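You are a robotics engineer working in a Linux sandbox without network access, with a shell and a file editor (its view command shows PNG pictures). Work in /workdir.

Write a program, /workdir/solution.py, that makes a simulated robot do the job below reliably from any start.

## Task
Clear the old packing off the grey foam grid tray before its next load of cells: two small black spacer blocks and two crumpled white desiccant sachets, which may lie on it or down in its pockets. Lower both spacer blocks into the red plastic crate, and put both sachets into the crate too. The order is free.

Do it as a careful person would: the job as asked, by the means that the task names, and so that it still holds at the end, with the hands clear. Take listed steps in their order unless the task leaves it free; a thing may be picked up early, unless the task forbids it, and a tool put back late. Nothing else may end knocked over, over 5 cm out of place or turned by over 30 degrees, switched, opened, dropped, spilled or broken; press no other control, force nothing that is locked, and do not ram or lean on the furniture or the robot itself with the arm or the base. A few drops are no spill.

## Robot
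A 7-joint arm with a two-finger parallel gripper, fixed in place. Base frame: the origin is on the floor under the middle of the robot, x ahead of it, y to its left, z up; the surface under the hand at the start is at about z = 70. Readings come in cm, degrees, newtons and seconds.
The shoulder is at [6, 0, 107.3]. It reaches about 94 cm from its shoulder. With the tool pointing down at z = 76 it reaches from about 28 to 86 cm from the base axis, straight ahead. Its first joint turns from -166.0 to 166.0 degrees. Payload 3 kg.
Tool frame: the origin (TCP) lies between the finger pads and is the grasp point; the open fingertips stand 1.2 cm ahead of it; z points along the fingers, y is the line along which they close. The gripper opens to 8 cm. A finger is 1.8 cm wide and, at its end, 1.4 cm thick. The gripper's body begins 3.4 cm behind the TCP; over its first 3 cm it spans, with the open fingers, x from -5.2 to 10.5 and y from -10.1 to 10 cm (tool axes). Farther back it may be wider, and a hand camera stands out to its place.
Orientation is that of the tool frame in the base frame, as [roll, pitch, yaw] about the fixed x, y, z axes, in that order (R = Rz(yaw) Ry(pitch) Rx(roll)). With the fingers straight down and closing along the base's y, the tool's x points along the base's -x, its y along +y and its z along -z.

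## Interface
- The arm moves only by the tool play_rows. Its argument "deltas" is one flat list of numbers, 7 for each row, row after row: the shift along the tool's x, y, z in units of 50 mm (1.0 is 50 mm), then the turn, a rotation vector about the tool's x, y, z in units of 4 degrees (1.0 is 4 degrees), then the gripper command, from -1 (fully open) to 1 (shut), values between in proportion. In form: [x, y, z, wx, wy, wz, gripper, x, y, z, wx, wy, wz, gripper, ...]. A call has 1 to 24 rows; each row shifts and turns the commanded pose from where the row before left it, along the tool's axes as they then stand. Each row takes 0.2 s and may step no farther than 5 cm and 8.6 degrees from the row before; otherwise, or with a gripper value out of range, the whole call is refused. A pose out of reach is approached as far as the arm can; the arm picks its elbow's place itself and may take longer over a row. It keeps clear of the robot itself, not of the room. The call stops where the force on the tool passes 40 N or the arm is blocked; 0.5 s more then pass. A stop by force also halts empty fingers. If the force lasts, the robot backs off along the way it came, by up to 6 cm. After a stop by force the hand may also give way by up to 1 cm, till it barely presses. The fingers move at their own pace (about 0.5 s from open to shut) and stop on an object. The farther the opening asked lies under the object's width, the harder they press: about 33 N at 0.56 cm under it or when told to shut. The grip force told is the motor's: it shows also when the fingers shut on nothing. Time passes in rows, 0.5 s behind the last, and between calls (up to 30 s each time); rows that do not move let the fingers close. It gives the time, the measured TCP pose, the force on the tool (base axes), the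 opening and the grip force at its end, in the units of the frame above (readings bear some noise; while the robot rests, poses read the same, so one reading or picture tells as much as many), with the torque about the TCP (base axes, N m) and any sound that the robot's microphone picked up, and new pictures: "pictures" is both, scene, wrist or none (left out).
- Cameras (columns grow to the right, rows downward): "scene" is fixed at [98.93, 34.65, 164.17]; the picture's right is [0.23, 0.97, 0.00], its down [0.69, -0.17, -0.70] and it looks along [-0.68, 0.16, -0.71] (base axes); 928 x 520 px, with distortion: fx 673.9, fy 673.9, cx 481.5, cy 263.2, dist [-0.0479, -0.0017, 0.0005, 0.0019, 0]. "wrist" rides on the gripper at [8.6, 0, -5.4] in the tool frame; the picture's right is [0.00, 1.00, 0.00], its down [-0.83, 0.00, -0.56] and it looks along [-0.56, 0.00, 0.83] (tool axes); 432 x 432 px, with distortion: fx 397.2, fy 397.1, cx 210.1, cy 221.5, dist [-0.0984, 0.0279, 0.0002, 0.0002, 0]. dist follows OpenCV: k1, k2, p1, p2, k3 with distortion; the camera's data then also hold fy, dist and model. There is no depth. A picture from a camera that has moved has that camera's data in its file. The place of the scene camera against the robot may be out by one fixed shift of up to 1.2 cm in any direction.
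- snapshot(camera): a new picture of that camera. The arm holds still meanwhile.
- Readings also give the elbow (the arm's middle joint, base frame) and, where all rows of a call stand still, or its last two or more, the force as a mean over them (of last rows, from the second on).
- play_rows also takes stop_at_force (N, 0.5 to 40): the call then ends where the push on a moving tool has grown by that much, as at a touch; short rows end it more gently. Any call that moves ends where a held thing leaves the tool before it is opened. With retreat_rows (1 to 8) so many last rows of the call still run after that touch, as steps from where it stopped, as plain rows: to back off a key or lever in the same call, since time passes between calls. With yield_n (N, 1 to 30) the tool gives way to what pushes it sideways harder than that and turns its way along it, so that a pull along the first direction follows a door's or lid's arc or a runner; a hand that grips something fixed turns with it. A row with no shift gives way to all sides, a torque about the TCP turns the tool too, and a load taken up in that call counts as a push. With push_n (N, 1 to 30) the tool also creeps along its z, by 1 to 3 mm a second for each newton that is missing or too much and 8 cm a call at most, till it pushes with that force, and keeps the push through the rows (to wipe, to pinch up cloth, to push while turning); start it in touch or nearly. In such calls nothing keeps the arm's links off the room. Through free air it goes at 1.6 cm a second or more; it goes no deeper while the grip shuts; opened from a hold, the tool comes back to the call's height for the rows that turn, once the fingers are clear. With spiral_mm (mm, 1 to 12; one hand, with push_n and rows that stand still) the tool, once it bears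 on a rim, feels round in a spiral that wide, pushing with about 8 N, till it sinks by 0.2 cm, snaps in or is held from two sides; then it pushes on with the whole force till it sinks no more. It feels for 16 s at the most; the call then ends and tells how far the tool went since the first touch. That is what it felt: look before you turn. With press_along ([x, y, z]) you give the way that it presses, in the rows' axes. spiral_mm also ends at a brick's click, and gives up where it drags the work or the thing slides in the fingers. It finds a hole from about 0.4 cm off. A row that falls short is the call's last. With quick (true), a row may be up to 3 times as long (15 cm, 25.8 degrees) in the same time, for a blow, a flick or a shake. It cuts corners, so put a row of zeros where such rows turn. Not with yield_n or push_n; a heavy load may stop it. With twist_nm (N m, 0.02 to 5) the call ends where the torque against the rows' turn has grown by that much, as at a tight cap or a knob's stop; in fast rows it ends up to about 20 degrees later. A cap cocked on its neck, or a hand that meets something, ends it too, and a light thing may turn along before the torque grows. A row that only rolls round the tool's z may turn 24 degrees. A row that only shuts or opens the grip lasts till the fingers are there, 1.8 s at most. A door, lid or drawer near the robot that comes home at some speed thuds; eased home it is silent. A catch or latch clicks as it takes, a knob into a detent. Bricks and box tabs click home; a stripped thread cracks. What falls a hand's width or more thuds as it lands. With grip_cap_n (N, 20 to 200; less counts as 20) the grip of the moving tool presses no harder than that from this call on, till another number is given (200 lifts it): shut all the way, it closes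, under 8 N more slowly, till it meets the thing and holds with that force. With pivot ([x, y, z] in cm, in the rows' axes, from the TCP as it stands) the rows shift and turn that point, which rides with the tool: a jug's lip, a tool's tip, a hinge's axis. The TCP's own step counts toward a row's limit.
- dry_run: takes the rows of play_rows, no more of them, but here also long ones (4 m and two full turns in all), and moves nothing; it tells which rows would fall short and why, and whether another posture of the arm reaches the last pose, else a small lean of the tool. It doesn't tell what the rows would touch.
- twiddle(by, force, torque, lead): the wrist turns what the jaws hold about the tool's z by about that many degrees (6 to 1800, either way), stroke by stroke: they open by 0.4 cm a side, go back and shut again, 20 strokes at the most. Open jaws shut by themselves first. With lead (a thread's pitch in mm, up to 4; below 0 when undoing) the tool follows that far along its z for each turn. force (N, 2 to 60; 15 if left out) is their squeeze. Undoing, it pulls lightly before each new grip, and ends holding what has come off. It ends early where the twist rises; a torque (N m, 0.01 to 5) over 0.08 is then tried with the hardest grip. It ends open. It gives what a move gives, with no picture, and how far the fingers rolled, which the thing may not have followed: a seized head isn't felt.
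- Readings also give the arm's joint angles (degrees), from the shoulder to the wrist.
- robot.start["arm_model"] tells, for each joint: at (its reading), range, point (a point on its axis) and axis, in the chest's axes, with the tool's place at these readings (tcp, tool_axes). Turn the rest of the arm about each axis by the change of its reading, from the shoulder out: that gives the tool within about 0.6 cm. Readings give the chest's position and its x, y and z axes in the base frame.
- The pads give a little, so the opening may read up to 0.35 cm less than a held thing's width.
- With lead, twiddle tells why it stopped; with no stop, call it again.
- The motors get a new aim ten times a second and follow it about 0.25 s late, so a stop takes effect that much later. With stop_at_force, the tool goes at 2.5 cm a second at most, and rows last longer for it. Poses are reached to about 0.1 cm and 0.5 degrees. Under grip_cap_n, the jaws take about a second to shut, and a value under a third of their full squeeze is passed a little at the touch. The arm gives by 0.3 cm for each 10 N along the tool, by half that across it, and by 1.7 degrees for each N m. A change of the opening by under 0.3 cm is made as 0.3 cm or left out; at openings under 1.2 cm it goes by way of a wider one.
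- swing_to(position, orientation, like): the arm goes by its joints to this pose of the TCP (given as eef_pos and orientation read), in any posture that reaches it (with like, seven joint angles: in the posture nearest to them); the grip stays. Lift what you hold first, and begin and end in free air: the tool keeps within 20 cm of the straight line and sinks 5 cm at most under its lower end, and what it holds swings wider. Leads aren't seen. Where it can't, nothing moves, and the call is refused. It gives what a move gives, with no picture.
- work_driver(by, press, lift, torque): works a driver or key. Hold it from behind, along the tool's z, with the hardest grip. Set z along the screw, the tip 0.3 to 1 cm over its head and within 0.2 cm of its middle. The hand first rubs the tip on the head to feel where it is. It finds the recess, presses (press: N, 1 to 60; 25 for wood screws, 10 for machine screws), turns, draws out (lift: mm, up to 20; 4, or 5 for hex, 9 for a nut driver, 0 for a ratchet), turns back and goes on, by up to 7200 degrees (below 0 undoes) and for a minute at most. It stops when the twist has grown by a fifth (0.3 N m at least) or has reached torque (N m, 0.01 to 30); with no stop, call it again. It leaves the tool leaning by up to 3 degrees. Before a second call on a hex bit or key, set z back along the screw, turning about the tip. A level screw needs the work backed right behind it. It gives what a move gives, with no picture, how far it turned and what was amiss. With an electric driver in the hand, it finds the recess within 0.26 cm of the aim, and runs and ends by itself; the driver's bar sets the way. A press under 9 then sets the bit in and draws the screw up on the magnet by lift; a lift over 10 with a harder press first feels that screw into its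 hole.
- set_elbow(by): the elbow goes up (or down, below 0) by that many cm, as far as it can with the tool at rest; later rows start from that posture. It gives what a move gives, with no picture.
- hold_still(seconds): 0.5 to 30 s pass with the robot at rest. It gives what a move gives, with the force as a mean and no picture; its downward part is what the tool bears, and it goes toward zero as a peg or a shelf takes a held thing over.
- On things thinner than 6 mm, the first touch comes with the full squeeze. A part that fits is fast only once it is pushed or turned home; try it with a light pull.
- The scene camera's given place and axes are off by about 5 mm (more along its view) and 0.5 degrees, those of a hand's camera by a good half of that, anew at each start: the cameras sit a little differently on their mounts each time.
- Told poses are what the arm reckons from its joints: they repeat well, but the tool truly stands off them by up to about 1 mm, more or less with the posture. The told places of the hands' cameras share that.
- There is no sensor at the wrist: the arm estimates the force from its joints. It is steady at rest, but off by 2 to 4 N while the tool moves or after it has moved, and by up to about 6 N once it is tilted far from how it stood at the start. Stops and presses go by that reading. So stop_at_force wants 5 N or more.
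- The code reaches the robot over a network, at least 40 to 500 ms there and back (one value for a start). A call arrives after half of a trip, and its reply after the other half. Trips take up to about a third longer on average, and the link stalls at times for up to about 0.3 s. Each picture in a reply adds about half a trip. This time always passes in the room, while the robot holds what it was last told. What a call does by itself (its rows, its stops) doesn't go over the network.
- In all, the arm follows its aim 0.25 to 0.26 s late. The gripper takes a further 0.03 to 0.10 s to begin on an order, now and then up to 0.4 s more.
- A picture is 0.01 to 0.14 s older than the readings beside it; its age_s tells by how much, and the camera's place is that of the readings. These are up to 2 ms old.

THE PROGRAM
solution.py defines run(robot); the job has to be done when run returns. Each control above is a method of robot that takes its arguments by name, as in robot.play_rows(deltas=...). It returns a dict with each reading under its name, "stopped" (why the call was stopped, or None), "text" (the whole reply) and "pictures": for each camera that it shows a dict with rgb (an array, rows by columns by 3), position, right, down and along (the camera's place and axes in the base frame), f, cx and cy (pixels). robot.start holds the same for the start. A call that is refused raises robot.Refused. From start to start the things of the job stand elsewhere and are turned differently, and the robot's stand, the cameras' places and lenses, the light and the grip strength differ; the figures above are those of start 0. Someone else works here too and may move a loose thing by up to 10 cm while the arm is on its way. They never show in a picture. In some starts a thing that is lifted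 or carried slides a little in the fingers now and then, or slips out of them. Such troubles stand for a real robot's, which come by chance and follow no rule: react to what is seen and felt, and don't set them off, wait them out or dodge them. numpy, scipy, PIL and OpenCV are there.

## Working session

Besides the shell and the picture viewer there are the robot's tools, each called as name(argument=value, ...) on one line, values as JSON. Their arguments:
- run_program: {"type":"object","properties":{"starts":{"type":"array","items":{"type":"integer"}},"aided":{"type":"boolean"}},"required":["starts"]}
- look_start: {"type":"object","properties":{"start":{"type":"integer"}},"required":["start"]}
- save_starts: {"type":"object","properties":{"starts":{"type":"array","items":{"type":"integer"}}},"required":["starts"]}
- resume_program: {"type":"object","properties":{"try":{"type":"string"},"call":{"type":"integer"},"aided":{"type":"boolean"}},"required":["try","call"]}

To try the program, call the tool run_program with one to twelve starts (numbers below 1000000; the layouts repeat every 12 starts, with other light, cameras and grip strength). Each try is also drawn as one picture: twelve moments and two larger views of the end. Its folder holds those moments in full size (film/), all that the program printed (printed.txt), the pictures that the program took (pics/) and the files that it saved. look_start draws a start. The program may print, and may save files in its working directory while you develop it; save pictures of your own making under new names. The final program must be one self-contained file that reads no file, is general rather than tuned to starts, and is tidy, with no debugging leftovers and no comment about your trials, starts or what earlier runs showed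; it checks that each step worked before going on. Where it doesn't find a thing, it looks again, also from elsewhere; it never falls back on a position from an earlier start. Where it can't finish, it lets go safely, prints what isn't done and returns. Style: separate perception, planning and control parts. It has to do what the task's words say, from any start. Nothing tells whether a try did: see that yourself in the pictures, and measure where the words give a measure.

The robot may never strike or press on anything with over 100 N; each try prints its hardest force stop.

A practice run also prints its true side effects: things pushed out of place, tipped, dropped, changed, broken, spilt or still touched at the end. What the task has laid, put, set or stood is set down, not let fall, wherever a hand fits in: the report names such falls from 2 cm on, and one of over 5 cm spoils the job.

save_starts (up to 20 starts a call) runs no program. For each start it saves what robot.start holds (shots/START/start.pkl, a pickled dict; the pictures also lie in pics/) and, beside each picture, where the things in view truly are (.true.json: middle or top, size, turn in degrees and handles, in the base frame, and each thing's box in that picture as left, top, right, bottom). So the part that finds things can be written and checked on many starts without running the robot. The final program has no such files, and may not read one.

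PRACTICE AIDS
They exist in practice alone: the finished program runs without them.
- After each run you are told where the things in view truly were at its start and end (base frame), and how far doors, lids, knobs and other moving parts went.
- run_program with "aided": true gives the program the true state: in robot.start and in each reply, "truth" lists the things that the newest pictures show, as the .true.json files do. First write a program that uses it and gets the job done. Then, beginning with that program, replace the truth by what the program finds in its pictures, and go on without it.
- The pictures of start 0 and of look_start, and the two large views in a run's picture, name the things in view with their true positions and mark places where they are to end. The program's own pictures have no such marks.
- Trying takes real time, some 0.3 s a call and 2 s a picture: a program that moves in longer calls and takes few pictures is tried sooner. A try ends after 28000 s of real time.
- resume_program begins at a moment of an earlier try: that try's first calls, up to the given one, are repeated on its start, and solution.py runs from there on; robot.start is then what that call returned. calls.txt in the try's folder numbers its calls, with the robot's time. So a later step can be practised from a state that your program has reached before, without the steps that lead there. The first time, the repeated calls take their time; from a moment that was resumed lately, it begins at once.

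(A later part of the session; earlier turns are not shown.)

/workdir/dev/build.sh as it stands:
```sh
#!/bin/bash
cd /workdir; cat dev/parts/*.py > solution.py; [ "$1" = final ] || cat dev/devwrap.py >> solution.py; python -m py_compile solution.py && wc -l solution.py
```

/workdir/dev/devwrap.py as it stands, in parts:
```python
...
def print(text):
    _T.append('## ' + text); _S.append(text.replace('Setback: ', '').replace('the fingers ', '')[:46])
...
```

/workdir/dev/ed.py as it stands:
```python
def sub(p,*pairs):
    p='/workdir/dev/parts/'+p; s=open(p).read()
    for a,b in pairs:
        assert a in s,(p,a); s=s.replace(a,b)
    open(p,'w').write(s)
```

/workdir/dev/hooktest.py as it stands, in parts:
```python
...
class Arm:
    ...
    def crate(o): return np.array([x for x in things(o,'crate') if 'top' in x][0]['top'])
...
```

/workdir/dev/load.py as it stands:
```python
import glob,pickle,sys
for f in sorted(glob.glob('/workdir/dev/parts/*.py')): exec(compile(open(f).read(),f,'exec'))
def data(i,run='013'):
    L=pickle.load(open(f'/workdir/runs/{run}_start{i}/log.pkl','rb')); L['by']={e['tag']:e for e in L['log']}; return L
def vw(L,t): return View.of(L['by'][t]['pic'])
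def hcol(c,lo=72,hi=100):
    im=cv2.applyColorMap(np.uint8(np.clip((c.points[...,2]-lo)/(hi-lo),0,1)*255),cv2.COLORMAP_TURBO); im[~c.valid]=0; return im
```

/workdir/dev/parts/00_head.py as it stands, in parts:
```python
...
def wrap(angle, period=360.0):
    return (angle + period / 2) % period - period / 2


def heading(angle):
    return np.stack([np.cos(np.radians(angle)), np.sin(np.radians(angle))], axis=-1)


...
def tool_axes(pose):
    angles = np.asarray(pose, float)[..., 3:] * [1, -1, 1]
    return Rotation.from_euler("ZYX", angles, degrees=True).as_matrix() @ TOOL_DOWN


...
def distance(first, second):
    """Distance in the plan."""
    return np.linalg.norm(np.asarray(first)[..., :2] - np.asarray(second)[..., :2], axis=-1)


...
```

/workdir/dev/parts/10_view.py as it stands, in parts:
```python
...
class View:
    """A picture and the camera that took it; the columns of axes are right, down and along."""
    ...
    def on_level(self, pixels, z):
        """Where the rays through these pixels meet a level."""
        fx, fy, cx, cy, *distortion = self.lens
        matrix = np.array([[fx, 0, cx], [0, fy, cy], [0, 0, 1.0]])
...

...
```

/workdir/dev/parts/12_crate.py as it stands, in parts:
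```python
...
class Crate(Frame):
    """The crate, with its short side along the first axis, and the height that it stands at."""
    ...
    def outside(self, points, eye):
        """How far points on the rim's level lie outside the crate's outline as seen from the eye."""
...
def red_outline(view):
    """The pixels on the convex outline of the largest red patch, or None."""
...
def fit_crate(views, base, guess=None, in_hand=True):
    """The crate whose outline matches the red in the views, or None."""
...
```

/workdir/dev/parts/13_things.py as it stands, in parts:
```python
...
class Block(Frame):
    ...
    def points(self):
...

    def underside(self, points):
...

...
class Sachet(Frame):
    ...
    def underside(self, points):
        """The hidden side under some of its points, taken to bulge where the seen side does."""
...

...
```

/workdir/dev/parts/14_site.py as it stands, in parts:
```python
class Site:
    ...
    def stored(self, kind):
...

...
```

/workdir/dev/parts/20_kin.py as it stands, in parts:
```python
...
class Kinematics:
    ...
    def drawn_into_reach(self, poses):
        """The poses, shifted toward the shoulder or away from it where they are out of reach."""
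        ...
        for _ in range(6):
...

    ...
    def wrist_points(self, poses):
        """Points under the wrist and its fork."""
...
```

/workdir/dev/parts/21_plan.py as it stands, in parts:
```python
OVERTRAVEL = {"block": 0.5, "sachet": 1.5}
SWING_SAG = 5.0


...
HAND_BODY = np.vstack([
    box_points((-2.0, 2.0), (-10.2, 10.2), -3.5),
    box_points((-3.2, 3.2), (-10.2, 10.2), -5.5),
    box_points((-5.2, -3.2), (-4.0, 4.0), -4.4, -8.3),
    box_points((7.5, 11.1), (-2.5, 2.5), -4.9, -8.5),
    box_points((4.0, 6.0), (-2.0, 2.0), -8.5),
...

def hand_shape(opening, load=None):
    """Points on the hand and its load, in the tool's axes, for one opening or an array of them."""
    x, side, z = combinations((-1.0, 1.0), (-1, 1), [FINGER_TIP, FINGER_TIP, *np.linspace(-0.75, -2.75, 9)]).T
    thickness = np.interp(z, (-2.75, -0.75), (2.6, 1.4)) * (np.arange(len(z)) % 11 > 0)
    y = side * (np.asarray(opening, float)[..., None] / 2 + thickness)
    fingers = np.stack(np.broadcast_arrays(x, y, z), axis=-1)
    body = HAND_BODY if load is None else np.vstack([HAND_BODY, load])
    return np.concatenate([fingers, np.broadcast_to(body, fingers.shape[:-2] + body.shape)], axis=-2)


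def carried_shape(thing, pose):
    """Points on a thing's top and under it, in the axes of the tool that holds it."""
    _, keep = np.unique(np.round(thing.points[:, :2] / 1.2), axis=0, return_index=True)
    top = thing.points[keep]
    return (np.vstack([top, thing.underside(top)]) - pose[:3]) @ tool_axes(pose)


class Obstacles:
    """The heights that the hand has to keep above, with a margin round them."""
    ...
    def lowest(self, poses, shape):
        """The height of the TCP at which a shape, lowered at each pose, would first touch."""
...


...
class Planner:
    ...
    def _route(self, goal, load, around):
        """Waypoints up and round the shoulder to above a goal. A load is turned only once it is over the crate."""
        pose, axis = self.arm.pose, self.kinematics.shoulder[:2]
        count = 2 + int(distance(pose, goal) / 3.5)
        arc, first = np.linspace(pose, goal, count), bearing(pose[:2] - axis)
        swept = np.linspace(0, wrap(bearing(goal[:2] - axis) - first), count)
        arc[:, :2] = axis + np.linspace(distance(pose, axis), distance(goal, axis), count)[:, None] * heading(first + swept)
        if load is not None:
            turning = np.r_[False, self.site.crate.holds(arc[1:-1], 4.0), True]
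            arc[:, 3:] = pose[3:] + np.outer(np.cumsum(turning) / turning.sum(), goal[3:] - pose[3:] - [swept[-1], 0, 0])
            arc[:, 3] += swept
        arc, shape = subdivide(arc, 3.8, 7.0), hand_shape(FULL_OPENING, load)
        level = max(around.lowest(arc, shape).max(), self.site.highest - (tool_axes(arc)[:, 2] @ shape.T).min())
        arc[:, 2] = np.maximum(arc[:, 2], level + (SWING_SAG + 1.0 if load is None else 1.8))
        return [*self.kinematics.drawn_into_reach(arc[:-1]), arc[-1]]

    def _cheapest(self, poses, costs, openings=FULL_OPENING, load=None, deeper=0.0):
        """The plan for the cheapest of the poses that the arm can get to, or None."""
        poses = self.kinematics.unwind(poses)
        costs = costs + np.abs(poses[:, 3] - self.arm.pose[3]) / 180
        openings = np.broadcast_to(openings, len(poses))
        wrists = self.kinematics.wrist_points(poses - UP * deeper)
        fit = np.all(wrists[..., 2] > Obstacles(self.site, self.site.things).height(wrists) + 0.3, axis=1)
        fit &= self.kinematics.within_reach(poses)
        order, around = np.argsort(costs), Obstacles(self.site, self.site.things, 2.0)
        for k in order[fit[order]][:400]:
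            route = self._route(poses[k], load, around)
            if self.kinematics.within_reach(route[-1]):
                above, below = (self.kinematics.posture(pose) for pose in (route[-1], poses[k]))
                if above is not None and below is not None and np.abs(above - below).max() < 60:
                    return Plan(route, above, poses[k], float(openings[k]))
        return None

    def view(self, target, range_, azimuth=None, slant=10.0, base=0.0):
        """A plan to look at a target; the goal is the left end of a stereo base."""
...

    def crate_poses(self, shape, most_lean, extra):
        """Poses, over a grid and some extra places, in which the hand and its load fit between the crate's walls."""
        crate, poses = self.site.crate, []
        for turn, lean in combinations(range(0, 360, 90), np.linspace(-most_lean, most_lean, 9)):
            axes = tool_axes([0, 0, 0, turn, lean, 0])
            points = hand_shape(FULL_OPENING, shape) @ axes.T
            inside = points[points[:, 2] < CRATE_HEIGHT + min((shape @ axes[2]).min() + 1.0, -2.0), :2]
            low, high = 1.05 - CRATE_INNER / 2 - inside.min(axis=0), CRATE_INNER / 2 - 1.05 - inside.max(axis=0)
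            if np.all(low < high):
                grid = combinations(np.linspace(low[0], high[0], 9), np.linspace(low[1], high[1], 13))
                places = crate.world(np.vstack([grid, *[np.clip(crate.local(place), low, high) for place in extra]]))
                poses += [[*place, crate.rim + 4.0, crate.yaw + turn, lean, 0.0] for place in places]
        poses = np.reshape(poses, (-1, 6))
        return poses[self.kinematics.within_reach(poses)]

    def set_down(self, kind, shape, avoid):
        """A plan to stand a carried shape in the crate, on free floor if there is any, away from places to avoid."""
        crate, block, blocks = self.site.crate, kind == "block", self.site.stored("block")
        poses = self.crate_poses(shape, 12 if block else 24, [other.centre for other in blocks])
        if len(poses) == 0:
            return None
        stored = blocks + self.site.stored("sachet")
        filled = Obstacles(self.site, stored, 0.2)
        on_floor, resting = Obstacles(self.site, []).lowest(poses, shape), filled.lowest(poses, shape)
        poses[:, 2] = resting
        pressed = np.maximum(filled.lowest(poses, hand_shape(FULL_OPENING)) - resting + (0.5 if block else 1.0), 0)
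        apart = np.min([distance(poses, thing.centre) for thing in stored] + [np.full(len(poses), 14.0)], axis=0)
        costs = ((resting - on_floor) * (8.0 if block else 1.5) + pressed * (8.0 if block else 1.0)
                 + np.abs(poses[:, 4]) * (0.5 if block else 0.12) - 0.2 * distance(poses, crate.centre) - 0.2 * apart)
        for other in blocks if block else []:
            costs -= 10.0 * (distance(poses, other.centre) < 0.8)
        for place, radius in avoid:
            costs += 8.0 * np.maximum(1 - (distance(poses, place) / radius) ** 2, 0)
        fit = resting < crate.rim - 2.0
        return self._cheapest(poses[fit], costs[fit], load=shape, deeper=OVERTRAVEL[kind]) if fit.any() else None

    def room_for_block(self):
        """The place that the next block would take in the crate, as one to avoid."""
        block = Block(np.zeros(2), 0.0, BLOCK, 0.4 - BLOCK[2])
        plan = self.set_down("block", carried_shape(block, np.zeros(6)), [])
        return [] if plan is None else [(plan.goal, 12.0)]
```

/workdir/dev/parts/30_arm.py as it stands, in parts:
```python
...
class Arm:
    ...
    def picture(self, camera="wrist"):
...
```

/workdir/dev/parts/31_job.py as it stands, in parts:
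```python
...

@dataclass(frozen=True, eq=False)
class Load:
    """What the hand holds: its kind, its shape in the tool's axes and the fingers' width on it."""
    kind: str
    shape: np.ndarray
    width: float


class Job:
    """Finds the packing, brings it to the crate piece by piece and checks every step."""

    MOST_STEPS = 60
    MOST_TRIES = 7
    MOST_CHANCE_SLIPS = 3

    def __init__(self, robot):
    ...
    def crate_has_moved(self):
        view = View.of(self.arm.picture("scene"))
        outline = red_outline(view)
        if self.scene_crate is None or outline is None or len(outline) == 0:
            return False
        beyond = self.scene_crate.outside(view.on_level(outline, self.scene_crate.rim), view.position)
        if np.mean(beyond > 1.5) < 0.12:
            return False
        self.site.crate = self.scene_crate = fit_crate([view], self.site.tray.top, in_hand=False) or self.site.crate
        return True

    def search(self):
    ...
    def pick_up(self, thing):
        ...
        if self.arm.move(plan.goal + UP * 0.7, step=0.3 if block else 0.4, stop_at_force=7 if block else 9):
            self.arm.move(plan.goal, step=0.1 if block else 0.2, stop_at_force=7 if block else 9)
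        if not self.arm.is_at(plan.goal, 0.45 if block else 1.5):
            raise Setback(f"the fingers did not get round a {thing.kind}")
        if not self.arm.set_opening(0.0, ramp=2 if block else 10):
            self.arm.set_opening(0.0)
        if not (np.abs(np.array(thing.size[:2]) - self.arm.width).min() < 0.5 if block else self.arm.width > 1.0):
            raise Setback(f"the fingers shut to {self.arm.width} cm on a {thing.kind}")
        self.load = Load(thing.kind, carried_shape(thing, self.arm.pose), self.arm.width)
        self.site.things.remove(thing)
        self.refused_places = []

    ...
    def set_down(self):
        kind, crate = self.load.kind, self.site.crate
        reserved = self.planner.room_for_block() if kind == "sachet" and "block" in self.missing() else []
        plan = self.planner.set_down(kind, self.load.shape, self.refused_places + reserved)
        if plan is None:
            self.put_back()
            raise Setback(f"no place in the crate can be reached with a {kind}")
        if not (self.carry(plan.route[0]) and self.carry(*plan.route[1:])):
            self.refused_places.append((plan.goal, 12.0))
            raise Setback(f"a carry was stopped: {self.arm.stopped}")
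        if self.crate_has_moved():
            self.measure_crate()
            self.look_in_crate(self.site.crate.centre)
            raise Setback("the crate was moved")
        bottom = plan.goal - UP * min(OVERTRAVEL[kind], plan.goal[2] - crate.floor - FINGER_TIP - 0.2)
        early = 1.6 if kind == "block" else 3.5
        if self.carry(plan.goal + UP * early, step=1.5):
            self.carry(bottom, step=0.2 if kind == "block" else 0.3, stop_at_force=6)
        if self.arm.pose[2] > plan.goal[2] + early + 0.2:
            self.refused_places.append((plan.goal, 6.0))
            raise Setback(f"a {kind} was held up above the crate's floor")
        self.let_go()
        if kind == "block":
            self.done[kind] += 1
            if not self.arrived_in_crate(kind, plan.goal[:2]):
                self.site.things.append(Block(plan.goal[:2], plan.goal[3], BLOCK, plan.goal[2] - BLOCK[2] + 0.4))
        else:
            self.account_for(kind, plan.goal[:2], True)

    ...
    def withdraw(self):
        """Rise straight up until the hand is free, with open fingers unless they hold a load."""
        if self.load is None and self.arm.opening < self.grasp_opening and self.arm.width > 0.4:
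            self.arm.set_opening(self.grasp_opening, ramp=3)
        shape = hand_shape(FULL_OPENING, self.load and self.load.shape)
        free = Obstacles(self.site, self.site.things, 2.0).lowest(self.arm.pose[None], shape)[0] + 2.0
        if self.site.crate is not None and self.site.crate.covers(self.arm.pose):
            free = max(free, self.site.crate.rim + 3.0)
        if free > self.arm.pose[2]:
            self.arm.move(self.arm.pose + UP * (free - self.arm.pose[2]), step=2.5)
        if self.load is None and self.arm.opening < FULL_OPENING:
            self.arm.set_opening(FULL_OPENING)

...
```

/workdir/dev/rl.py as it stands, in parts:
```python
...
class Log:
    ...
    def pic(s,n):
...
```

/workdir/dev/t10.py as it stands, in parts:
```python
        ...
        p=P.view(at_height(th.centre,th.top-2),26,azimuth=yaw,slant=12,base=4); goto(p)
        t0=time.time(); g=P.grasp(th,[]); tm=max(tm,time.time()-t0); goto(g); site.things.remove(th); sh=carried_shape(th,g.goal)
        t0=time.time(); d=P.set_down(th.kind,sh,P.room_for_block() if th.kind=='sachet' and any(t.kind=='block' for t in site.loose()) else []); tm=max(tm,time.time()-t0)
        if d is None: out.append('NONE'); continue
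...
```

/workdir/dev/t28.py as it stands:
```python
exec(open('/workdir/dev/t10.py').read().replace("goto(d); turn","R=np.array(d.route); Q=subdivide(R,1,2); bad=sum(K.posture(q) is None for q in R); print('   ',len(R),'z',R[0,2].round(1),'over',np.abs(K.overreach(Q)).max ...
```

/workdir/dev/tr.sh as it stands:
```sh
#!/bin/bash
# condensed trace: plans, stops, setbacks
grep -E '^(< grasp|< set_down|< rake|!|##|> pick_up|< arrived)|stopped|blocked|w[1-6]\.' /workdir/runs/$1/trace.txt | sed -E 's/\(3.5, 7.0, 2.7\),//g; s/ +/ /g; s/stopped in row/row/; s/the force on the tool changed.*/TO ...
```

View /workdir/dev/sheet.png

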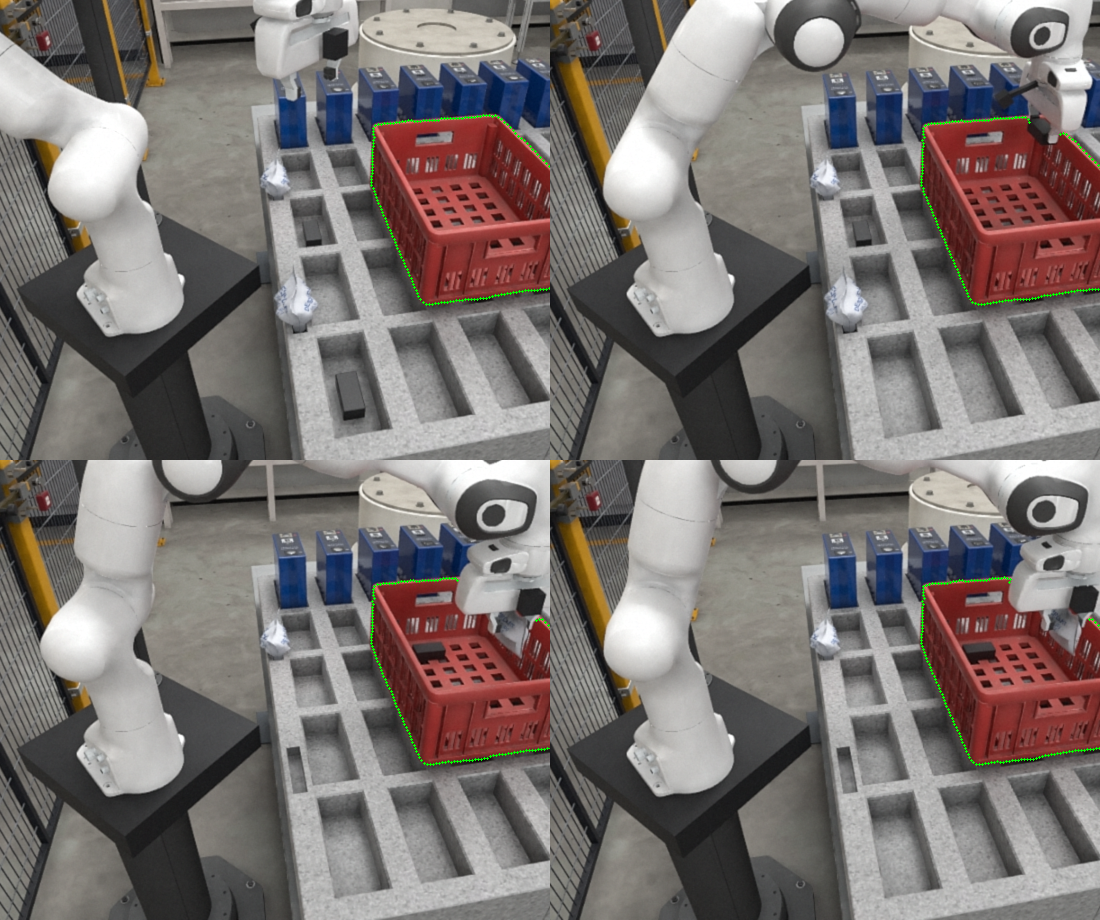

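```bash
cd /workdir; cat > dev/t32.py <<'E'
exec(open('/workdir/dev/rl.py').read())
import os
from multiprocessing import Pool
def one(run):
    L=Log(run); ns=[n+1 for n,e in enumerate(L.log) if e[0]=='snapshot' and e[1]['camera']=='scene'][:8]
    v0=View.of(L.start['pictures']['scene']); c0=fit_crate([v0],L.top,in_hand=False)
    if c0 is None: return run,None
    out=[]
    for n in ns:
        v=View.of(L.pic(n)); o=red_outline(v)
        if o is None or not len(o): out.append((-1,-1,-1)); continue
        b=np.mean(c0.outside(v.on_level(o,c0.rim),v.position)>1.5)
        c=fit_crate([v],L.top,c0,in_hand=False)
        out.append((b,-1,-1) if c is None else (b,distance(c.centre,c0.centre),abs(wrap(c.yaw-c0.yaw,180))))
    return run,np.array(out)
runs=[r for r in sorted(os.listdir('runs')) if r[:3] in ('022','023','025','028') and os.path.exists(f'runs/{r}/log.pkl')]
np.set_printoptions(precision=2)
for run,o in Pool(4).map(one,runs):
    if o is None or o.min()<0 or o[:,0].max()>.06 or o[:,1].max()>.6 or o[:,2].max()>1.5: print(run,None if o is None else (o.max(0),(o[:,1]<0).sum()))
E
nproc; python dev/t32.py
```

```text
2
022_start22 (array([0.  , 1.43, 4.62]), np.int64(0))
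022_start25 (array([0.  , 1.15, 0.86]), np.int64(0))
023_start35 (array([0.  , 0.71, 0.5 ]), np.int64(0))
025_start53 (array([0.  , 1.21, 4.03]), np.int64(0))
025_start55 (array([0.09, 0.08, 0.29]), np.int64(0))
028_start57 (array([0.  , 1.24, 0.18]), np.int64(0))
028_start58 (array([0.  , 0.79, 2.56]), np.int64(0))
028_start62 (array([0.  , 1.17, 0.34]), np.int64(0))
028_start66 (array([0.15, 0.42, 0.86]), np.int64(0))
```

```bash
cd /workdir; python - <<'E'
exec(open('dev/ed.py').read())
sub('31_job.py',
('''        view = View.of(self.arm.picture("scene"))
        outline = red_outline(view)
        if self.scene_crate is None or outline is None or len(outline) == 0:
            return False
        beyond = self.scene_crate.outside(view.on_level(outline, self.scene_crate.rim), view.position)
        if np.mean(beyond > 1.5) < 0.12:
            return False
        self.site.crate = self.scene_crate = fit_crate([view], self.site.tray.top, in_hand=False) or self.site.crate
        return True
''','''        moved = self.scene_crate and moved_crate(View.of(self.arm.picture("scene")), self.scene_crate)
        if moved:
            self.site.crate = self.scene_crate = moved
        return bool(moved)
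'''))
s=open('dev/parts/12_crate.py').read().rstrip('\n')
open('dev/parts/12_crate.py','w').write(s+'''


def moved_crate(view, crate):
    """The crate where a fixed camera shows it now, or None if it stands where that camera showed it before."""
    now = fit_crate([view], crate.base, crate, in_hand=False)
    if now is None or (distance(now.centre, crate.centre) < 1.5 and abs(now.yaw - crate.yaw) < 5.0):
        return None
    beyond = crate.outside(view.on_level(red_outline(view), crate.rim), view.position)
    return now if np.mean(beyond > 1.5) > 0.12 else None


''')
sub('21_plan.py',
('''        arc[:, 2] = np.maximum(arc[:, 2], level + (SWING_SAG + 1.0 if load is None else 1.8))
        return [*self.kinematics.drawn_into_reach(arc[:-1]), arc[-1]]
''','''        end = arc[-1] + UP * max(level + (HEADROOM if load is None else 1.8) - goal[2], 0)
        arc[:, 2] = np.maximum(arc[:, 2], level + HEADROOM)
        return [*self.kinematics.drawn_into_reach(arc), end]
'''),
("SWING_SAG = 5.0\n","HEADROOM = 5.5\n"))
E
cat > dev/t33.py <<'E'
exec(open('/workdir/dev/rl.py').read())
import os
rng=np.random.default_rng(0)
for run in [r for r in sorted(os.listdir('runs')) if r[:3] in ('028',)]:
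    L=Log(run); ns=[n+1 for n,e in enumerate(L.log) if e[0]=='snapshot' and e[1]['camera']=='scene'][:4]
    v0=View.of(L.start['pictures']['scene']); c0=fit_crate([v0],L.top,in_hand=False); out=[]
    for n in ns:
        v=View.of(L.pic(n)); out.append('ALARM' if moved_crate(v,c0) else '.')
        for d in (3,10):
            m=moved_crate(v,Crate(c0.centre+d*heading(rng.uniform(0,360)),c0.yaw+rng.uniform(-1,1)*d,c0.base))
            out.append('miss%d'%d if m is None else '%.1f'%distance(m.centre,c0.centre))
    print(run,' '.join(out))
E
python dev/t33.py
```

```text
028_start56 . miss3 miss10 . 0.2 0.2 . miss3 miss10 . 0.4 0.4
028_start57 . miss3 1.2 . 1.2 1.2 . 1.2 1.2 . 1.1 1.1
028_start58 . 0.1 0.1 . 0.1 0.1 . 0.8 0.8
028_start59 . 0.2 0.2 . 0.2 0.1 . 0.3 0.3 . 0.2 0.2
028_start60 . 0.1 0.1 . 0.1 0.1 . 0.1 0.1 . 0.0 0.0
028_start61 . 0.1 0.1 . 0.1 0.1 . 0.2 0.2 . 0.1 0.1
028_start62 . 1.2 1.2 . 1.1 1.1 . 1.1 1.1
028_start63 . 0.1 0.1 . 0.1 0.1 . 0.1 0.1 . 0.1 0.1
028_start64 . 0.2 0.2 . 0.1 0.1 . 0.2 0.2 . miss3 0.2
028_start65 . 0.2 0.2 . 0.1 0.1 . 0.2 0.2 . 0.1 0.1
028_start66 . 0.2 0.2 . 0.1 0.1 . 0.4 0.4 . 0.4 0.4
028_start67 . 0.0 0.0 . 0.0 0.0 . 0.1 0.1 . 0.0 0.0
```

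```bash
cd /workdir; python - <<'E'
exec(open('dev/ed.py').read())
sub('31_job.py',
('''@dataclass(frozen=True, eq=False)
class Load:
    """What the hand holds: its kind, its shape in the tool's axes and the fingers' width on it."""
    kind: str
    shape: np.ndarray
    width: float


''',''),
("self.planner.set_down(kind, self.load.shape, self.refused_places + reserved)","self.planner.set_down(self.load, self.refused_places + reserved)"),
("Load(thing.kind, carried_shape(thing, self.arm.pose), self.arm.width)","Load.of(thing, self.arm.pose, self.arm.width)"),
("hand_shape(FULL_OPENING, self.load and self.load.shape)","hand_shape(FULL_OPENING, self.load)"),
)
sub('21_plan.py',
('''HEADROOM = 5.5
''','''CARRY_HEADROOM = {"block": 3.0, "sachet": 5.0}
SWING_HEADROOM = 6.0
'''),
('''def hand_shape(opening, load=None):''','''@dataclass(frozen=True, eq=False)
class Load:
    """What the hand holds: its kind, points on it in the tool's axes and the fingers' width on it."""
    kind: str
    shape: np.ndarray
    width: float

    @classmethod
    def of(cls, thing, pose, width):
        _, keep = np.unique(np.round(thing.points[:, :2] / 1.2), axis=0, return_index=True)
        top = thing.points[keep]
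        return cls(thing.kind, (np.vstack([top, thing.underside(top)]) - pose[:3]) @ tool_axes(pose), width)


def hand_shape(opening, load=None):'''),
("np.vstack([HAND_BODY, load])","np.vstack([HAND_BODY, load.shape])"),
('''def carried_shape(thing, pose):
    """Points on a thing's top and under it, in the axes of the tool that holds it."""
    _, keep = np.unique(np.round(thing.points[:, :2] / 1.2), axis=0, return_index=True)
    top = thing.points[keep]
    return (np.vstack([top, thing.underside(top)]) - pose[:3]) @ tool_axes(pose)


''',''),
('''        end = arc[-1] + UP * max(level + (HEADROOM if load is None else 1.8) - goal[2], 0)
        arc[:, 2] = np.maximum(arc[:, 2], level + HEADROOM)
''','''        end = goal + UP * max(level + (SWING_HEADROOM if load is None else 1.8) - goal[2], 0)
        arc[:, 2] = np.maximum(arc[:, 2], level + (SWING_HEADROOM if load is None else CARRY_HEADROOM[load.kind]))
'''),
("openings=FULL_OPENING, load=None, deeper=0.0):","openings=FULL_OPENING, load=None):"),
("wrist_points(poses - UP * deeper)","wrist_points(poses - UP * (OVERTRAVEL[load.kind] if load else 0.0))"),
("def crate_poses(self, shape, most_lean, extra):","def crate_poses(self, load, most_lean, extra):"),
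("hand_shape(FULL_OPENING, shape) @ axes.T","hand_shape(FULL_OPENING, load) @ axes.T"),
("min((shape @ axes[2]).min()","min((load.shape @ axes[2]).min()"),
('''    def set_down(self, kind, shape, avoid):
        """A plan to stand a carried shape in the crate, on free floor if there is any, away from places to avoid."""
        crate, block, blocks = self.site.crate, kind == "block", self.site.stored("block")
        poses = self.crate_poses(shape,''','''    def set_down(self, load, avoid):
        """A plan to stand a load in the crate, on free floor if there is any, away from places to avoid."""
        crate, block, blocks = self.site.crate, load.kind == "block", self.site.stored("block")
        poses = self.crate_poses(load,'''),
("Obstacles(self.site, []).lowest(poses, shape), filled.lowest(poses, shape)","Obstacles(self.site, []).lowest(poses, load.shape), filled.lowest(poses, load.shape)"),
("load=shape, deeper=OVERTRAVEL[kind])","load=load)"),
('''self.set_down("block", carried_shape(block, np.zeros(6)), [])''','''self.set_down(Load.of(block, np.zeros(6), BLOCK[0]), [])'''),
)
s=open('dev/t10.py').read().replace("carried_shape(th,g.goal)","Load.of(th,g.goal,4)").replace("P.set_down(th.kind,sh,","P.set_down(sh,"); open('dev/t10.py','w').write(s)
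E
grep -n carried_shape dev/parts/* dev/devsab.py; python dev/t28.py "(0,1,2,3)" "(0,3,6,7,10)"; cat dev/sab.sh dev/devsab.py
```

```text
    34 z 102.6 over 0.0 step 3.6 first 0.0 bad 0 maxr 77.0|    10 z 102.9 over 0.0 step 3.3 first 0.0 bad 0 maxr 82.0|    48 z 107.2 over 0.0 step 3.4 first 0.0 bad 0 maxr 79.0|    27 z 109.6 over 0.0 step 3.3 first 0.0 bad 0 maxr 86.0|0 b z76.9 az0>[-6.8 -6.8]z83.8 t180 l0| b z76.9 az-180>[-5.3  3.4]z84.1 t-0 l-9| s z82.4 az-90>[-6.  -2.3]z88.7 t270 l-6| s z83.8 az90>[ 1.5 -6.9]z91.0 t-90 l24| 0.9
    34 z 102.6 over 0.0 step 3.6 first 0.0 bad 0 maxr 75.0|    10 z 102.6 over 0.0 step 3.5 first 0.0 bad 0 maxr 78.0|    50 z 108.1 over 0.01 step 3.3 first 0.0 bad 0 maxr 84.0|    30 z 108.0 over 0.0 step 3.5 first 0.0 bad 0 maxr 76.0|3 b z76.9 az0>[-6.8 -6.8]z83.8 t180 l0| b z76.9 az-180>[-6.8  5.7]z83.8 t-0 l0| s z82.4 az-90>[ 2.1 -6.8]z87.3 t270 l-18| s z83.8 az90>[-6.7 -1.1]z88.8 t90 l0| 0.8
    19 z 102.6 over 0.0 step 3.7 first 0.0 bad 0 maxr 72.0|    10 z 102.6 over 0.0 step 3.4 first 0.0 bad 0 maxr 59.0|    13 z 106.9 over 0.0 step 3.4 first 0.0 bad 0 maxr 64.0|    19 z 108.0 over 0.0 step 3.7 first 0.0 bad 0 maxr 69.0|6 b z76.9 az0>[ 6.8 -6.8]z83.8 t-0 l0| b z76.9 az-180>[-6.8  6.8]z83.8 t0 l0| s z82.4 az-90>[ -1.8 -11. ]z86.1 t0 l0| s z83.8 az90>[ 1.8 11.8]z87.2 t0 l0| 0.9
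    36 z 102.6 over 0.0 step 3.7 first 0.0 bad 0 maxr 76.0|    12 z 102.6 over 0.0 step 3.3 first 0.0 bad 0 maxr 76.0|    22 z 107.9 over 0.0 step 3.3 first 0.0 bad 0 maxr 84.0|    31 z 108.0 over 0.0 step 3.7 first 0.0 bad 0 maxr 76.0|7 b z76.9 az0>[-6.8  6.8]z83.8 t180 l0| b z76.9 az-180>[-6.8 -6.8]z83.8 t0 l0| s z82.4 az-90>[ 1.1 -6.9]z87.1 t90 l18| s z83.8 az90>[-6.8 -0. ]z88.1 t90 l0| 0.8
    30 z 102.6 over 0.0 step 3.7 first 0.0 bad 0 maxr 75.0|    9 z 102.6 over 0.0 step 3.3 first 0.0 bad 0 maxr 66.0|    22 z 106.6 over 0.0 step 3.5 first 0.0 bad 0 maxr 78.0|    31 z 107.9 over 0.0 step 3.8 first 0.0 bad 0 maxr 66.0|10 b z76.9 az0>[  1.8 -11.8]z83.8 t-90 l0| b z76.9 az-180>[-6.8  6.8]z83.8 t-0 l0| s z82.4 az-90>[5.6 6.8]z85.8 t90 l0| s z83.8 az90>[-6.7 -6.9]z87.1 t90 l0| 0.9
#!/bin/bash
cd /workdir; dev/build.sh >/dev/null; sed "s/%KINDS%/$1/" dev/devsab.py >> solution.py; python -m py_compile solution.py && wc -l solution.py

# ---- practice only: lose the load on purpose, to exercise the recovery
_KINDS = %KINDS%
_plain_set_down, _plain_play = Job.set_down, Arm._play
_st = dict(left=None, armed=None, calls=0)
def _sab_set_down(self):
    if _st['left'] is None:
        _st['rng'] = np.random.default_rng(int(self.start['pictures']['scene']['f'] * 1000)); _st['left'] = list(_KINDS)
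    if self.load.kind in _st['left']:
        _st['left'].remove(self.load.kind)
        _st['armed'] = (self.load.kind, self.site.crate, self.arm.pose.copy(), _st['rng'].random(), _st['rng'].random() < (0.0 if self.load.kind == 'block' else 0.6))
        _st['calls'] = 0
    try: return _plain_set_down(self)
    finally: _st['armed'] = None
def _sab_play(self, rows, azimuth, **o):
    if _st['armed'] and np.abs(np.array(rows)[:, :3]).sum() > 0:
        kind, crate, p0, u, in_lift = _st['armed']; _st['calls'] += 1
        if in_lift or _st['calls'] == 2:
            rows = np.array(rows); way = np.cumsum(np.linalg.norm(rows[:, :3], axis=1)) * 5
            k = int(np.searchsorted(way, u * (way[-1] if in_lift else 13.0)))
            rows = np.vstack([rows[:k + 1], np.zeros((4, 7))]); rows[k:, 6] = -1; rows[-1:, 6] = -1
            _st['armed'] = None
            _plain_play(self, rows[-24:] if len(rows) <= 24 else rows[:24], azimuth)
            _S.append(f"DROP {kind} {np.round(crate.local(self.pose))} z{self.pose[2]:.0f}"); _T.append(f"## DROP {kind} at {np.round(self.pose)}")
            self.stopped = 'the held thing left the tool'
            return False
    return _plain_play(self, rows, azimuth, **o)
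Job.set_down, Arm._play = _sab_set_down, _sab_play
```

```bash
cd /workdir; dev/tr.sh 028_start61 | head -40; echo; dev/tr.sh 028_start60 | head -64
```

```text
> pick_up(Block([56. 4.5],45,74.4,0.74))
< grasp = Plan([56.2 4.5 76.9 45. 0. 0. ],8.0,z 104.6) 
! pick_up: a block was moved
## Setback: a block was moved
> pick_up(Block([56.2 4.5],45,74.4,0.74))
< grasp = None 
< rake = [None,None] 
< rake = False 
! pick_up: no room to grasp a block
## Setback: no room to grasp a block
> pick_up(Block([26.8 33.9],45,74.4,0.79))
< grasp = Plan([ 27. 34.2 76.9 225. 0. 0. ],8.0,z 104.6) 
 66 t120.8 n4 [27.02, 34.2, 76.92] [-135. -0.] w6.97 
< set_down = Plan([ 55.3 38.3 83.8 224.9 0. 0. ],8.0,z 101.4) 
 71 t132.4 n11 {6} [55.26, 38.21, 83.81] [-135. 0.] w6.97 row 10: TOUCH
< arrived_in_crate = True 
> pick_up(Sachet([40.8 10.6],131,top 85.8))
< grasp = Plan([ 40.6 10.9 82. -42. 0. 0. ],8.0,z 104.6) 
 91 t172.7 n12 [40.54, 10.92, 82.0] [-42. -0.] w4.77 
< set_down = Plan([ 65. 40.9 83.6 -45.1 0. 0. ],8.0,z 101.2) 
< set_down = Plan([55.1 57.5 85.4 44.9 0. 0. ],8.0,z 103.0) 
 96 t187.2 n17 {6} [55.1, 57.51, 85.43] [45. -0.] w4.77 row 15: TOUCH
< arrived_in_crate = True 
> pick_up(Sachet([12.4 38.9],128,top 87.0))
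< grasp = Plan([ 12.3 39. 82.7 125.7 0. 0. ],8.0,z 104.6) 
 116 t228.7 n12 [12.22, 39.07, 82.86] [126. 0.] w4.53 
< set_down = Plan([65. 48. 83.6 44.9 0. 0. ],8.0,z 101.2) 
< set_down = Plan([ 46.1 48.5 86.3 224.9 0. 0. ],8.0,z 103.9) 
 117 t231.7 n6 [12.17, 39.11, 103.64] [126. -0.] w4.5 
 122 t245.2 n17 {6} [46.17, 48.58, 86.4] [-135. -0.] w4.5 row 14: TOUCH
< arrived_in_crate = True 
> pick_up(Block([54.7 7.2],44,74.4,0.78))
< grasp = None 
< rake = [Plan([ 52.3 9.6 78.5 135. -18. 0. ],0.0,z 104.6),[ 1.9 -1.9 0. 0. 0. 0. ]] 
 141 t286.6 n19 {5} [52.3, 9.63, 78.33] [135. -18.] w0.0 row 14: TOUCH
< rake = True 
> pick_up(Block([54.7 7.2],44,74.4,0.74))
< grasp = Plan([56.4 5.7 76.9 44.3 0. 0. ],8.0,z 104.6) 
 157 t318.3 n4 [56.52, 5.64, 76.91] [44. 0.] w6.97 
< set_down = Plan([65. 48. 83.8 44.9 0. 0. ],8.0,z 101.4) 

> pick_up(Block([19.1 60.8],45,74.2,0.79))
< grasp = Plan([ 19.1 60.6 76.7 225. 0. 0. ],8.0,z 104.4) 
! pick_up: a block was moved
## Setback: a block was moved
> pick_up(Block([19.1 60.6],45,74.2,0.82))
< grasp = None 
< rake = [Plan([ 23.1 55.6 78.3 -45.1 -18. 0. ],0.0,z 104.4),[-1.7 1.7 0. 0. 0. 0. ]] 
 59 t103.4 n18 {5} [23.13, 55.6, 78.34] [-45. -18.] w0.0 row 11: TOUCH
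< rake = True 
> pick_up(Block([20.6 58. ],47,74.2,0.83))
< grasp = Plan([19.3 59.7 76.7 45.8 0. 0. ],8.0,z 104.4) 
 75 t134.6 n4 [19.27, 59.7, 76.75] [46. -0.] w6.97 
< set_down = Plan([ 47.4 65.3 83.7 224.9 0. 0. ],8.0,z 101.3) 
 76 t136.7 n7 [19.19, 59.65, 101.11] [46. -0.] w0.0 row 7: LEFT
! set_down: a block slipped out of the fingers
## Setback: a block slipped out of the fingers
> pick_up(Block([19.8 59. ],45,74.2,0.80))
< grasp = Plan([ 19.8 59. 76.7 225. 0. 0. ],8.0,z 104.4) 
 96 t173.6 n4 [19.79, 58.99, 76.7] [-135. -0.] w6.97 
< set_down = Plan([ 47.4 65.3 83.6 224.9 0. 0. ],8.0,z 101.2) 
 97 t175.0 n7 [19.86, 58.95, 89.3] [-135. -0.] w0.0 row 4: LEFT
! set_down: a block slipped out of the fingers
## Setback: a block slipped out of the fingers
> pick_up(Block([19.6 59.1],46,74.2,0.59))
< grasp = Plan([ 19.7 59. 76.7 226.2 0. 0. ],8.0,z 104.4) 
 117 t209.2 n4 [19.77, 59.01, 76.7] [-134. 0.] w6.97 
< set_down = Plan([ 47.4 65.3 83.6 224.9 0. 0. ],8.0,z 101.2) 
 118 t210.6 n7 [19.68, 58.97, 88.32] [-134. 0.] w1.97 row 4: LEFT
! set_down: a block slipped out of the fingers
## Setback: a block slipped out of the fingers
> pick_up(Block([20.1 58.7],43,74.2,0.64))
< grasp = Plan([ 20.3 58.8 76.7 223. 0. 0. ],7.9,z 104.3) 
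 139 t247.6 n4 [20.27, 58.76, 76.66] [-137. 0.] w6.97 
< set_down = Plan([ 47.4 65.3 83.6 224.9 0. 0. ],8.0,z 101.2) 
 144 t258.2 n11 {6} [47.49, 65.24, 83.29] [-135. -0.] w6.99 
< arrived_in_crate = True 
> pick_up(Block([48.7 31.2],45,74.2,0.80))
< grasp = Plan([ 48.5 31.2 76.7 225. 0. 0. ],8.0,z 104.4) 
 164 t294.1 n4 [48.49, 31.25, 76.71] [-135. 0.] w6.97 
< set_down = Plan([ 41.3 73.7 83.9 224.9 -9. 0. ],8.0,z 101.5) 
 168 t302.8 n11 [41.3, 73.69, 89.01] [-135. -9.] w1.54 row 9: LEFT
< arrived_in_crate = True 
! set_down: a block slipped out of the fingers
## Setback: a block slipped out of the fingers
> pick_up(Sachet([32.9 37.2],-165,top 84.9))
< grasp = Plan([ 33.1 37.5 82.3 136. 0. 0. ],8.0,z 104.4) 
 189 t337.2 n12 [33.15, 37.48, 82.36] [136. -0.] w4.72 
< set_down = Plan([ 44.8 69.1 87.6 224.9 -6. 0. ],8.0,z 103.2) 
 191 t343.8 n20 [44.75, 69.13, 103.25] [-135. -6.] w4.7 
< arrived_in_crate = True 
> pick_up(Sachet([ 5.5 65.4],118,top 85.9))
< grasp = Plan([ 4.4 65.8 83.1 125.4 0. 0. ],8.0,z 104.4) 
 214 t385.2 n12 [4.36, 65.83, 83.15] [125. -0.] w4.51 
< set_down = Plan([ 39.4 76.6 89. 224.9 -18. 0. ],8.0,z 105.8) 
 215 t387.8 n6 [4.44, 65.81, 105.66] [125. -0.] w4.13 
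 216 t393.3 n24 [37.7, 75.5, 105.86] [-155. -15.] w3.92 
 217 t394.5 n3 [39.37, 76.71, 105.87] [-135. -18.] w3.89 
 220 t399.7 n17 {6} [39.33, 76.61, 90.61] [-135. -18.] w3.83 row 10: TOUCH
< arrived_in_crate = True 
## Done: both spacer blocks and both sachets are in the crate.
```

```bash
cd /workdir; dev/build.sh; cp solution.py dev/bak/sol_031.py
```

```text
1544 solution.py
```

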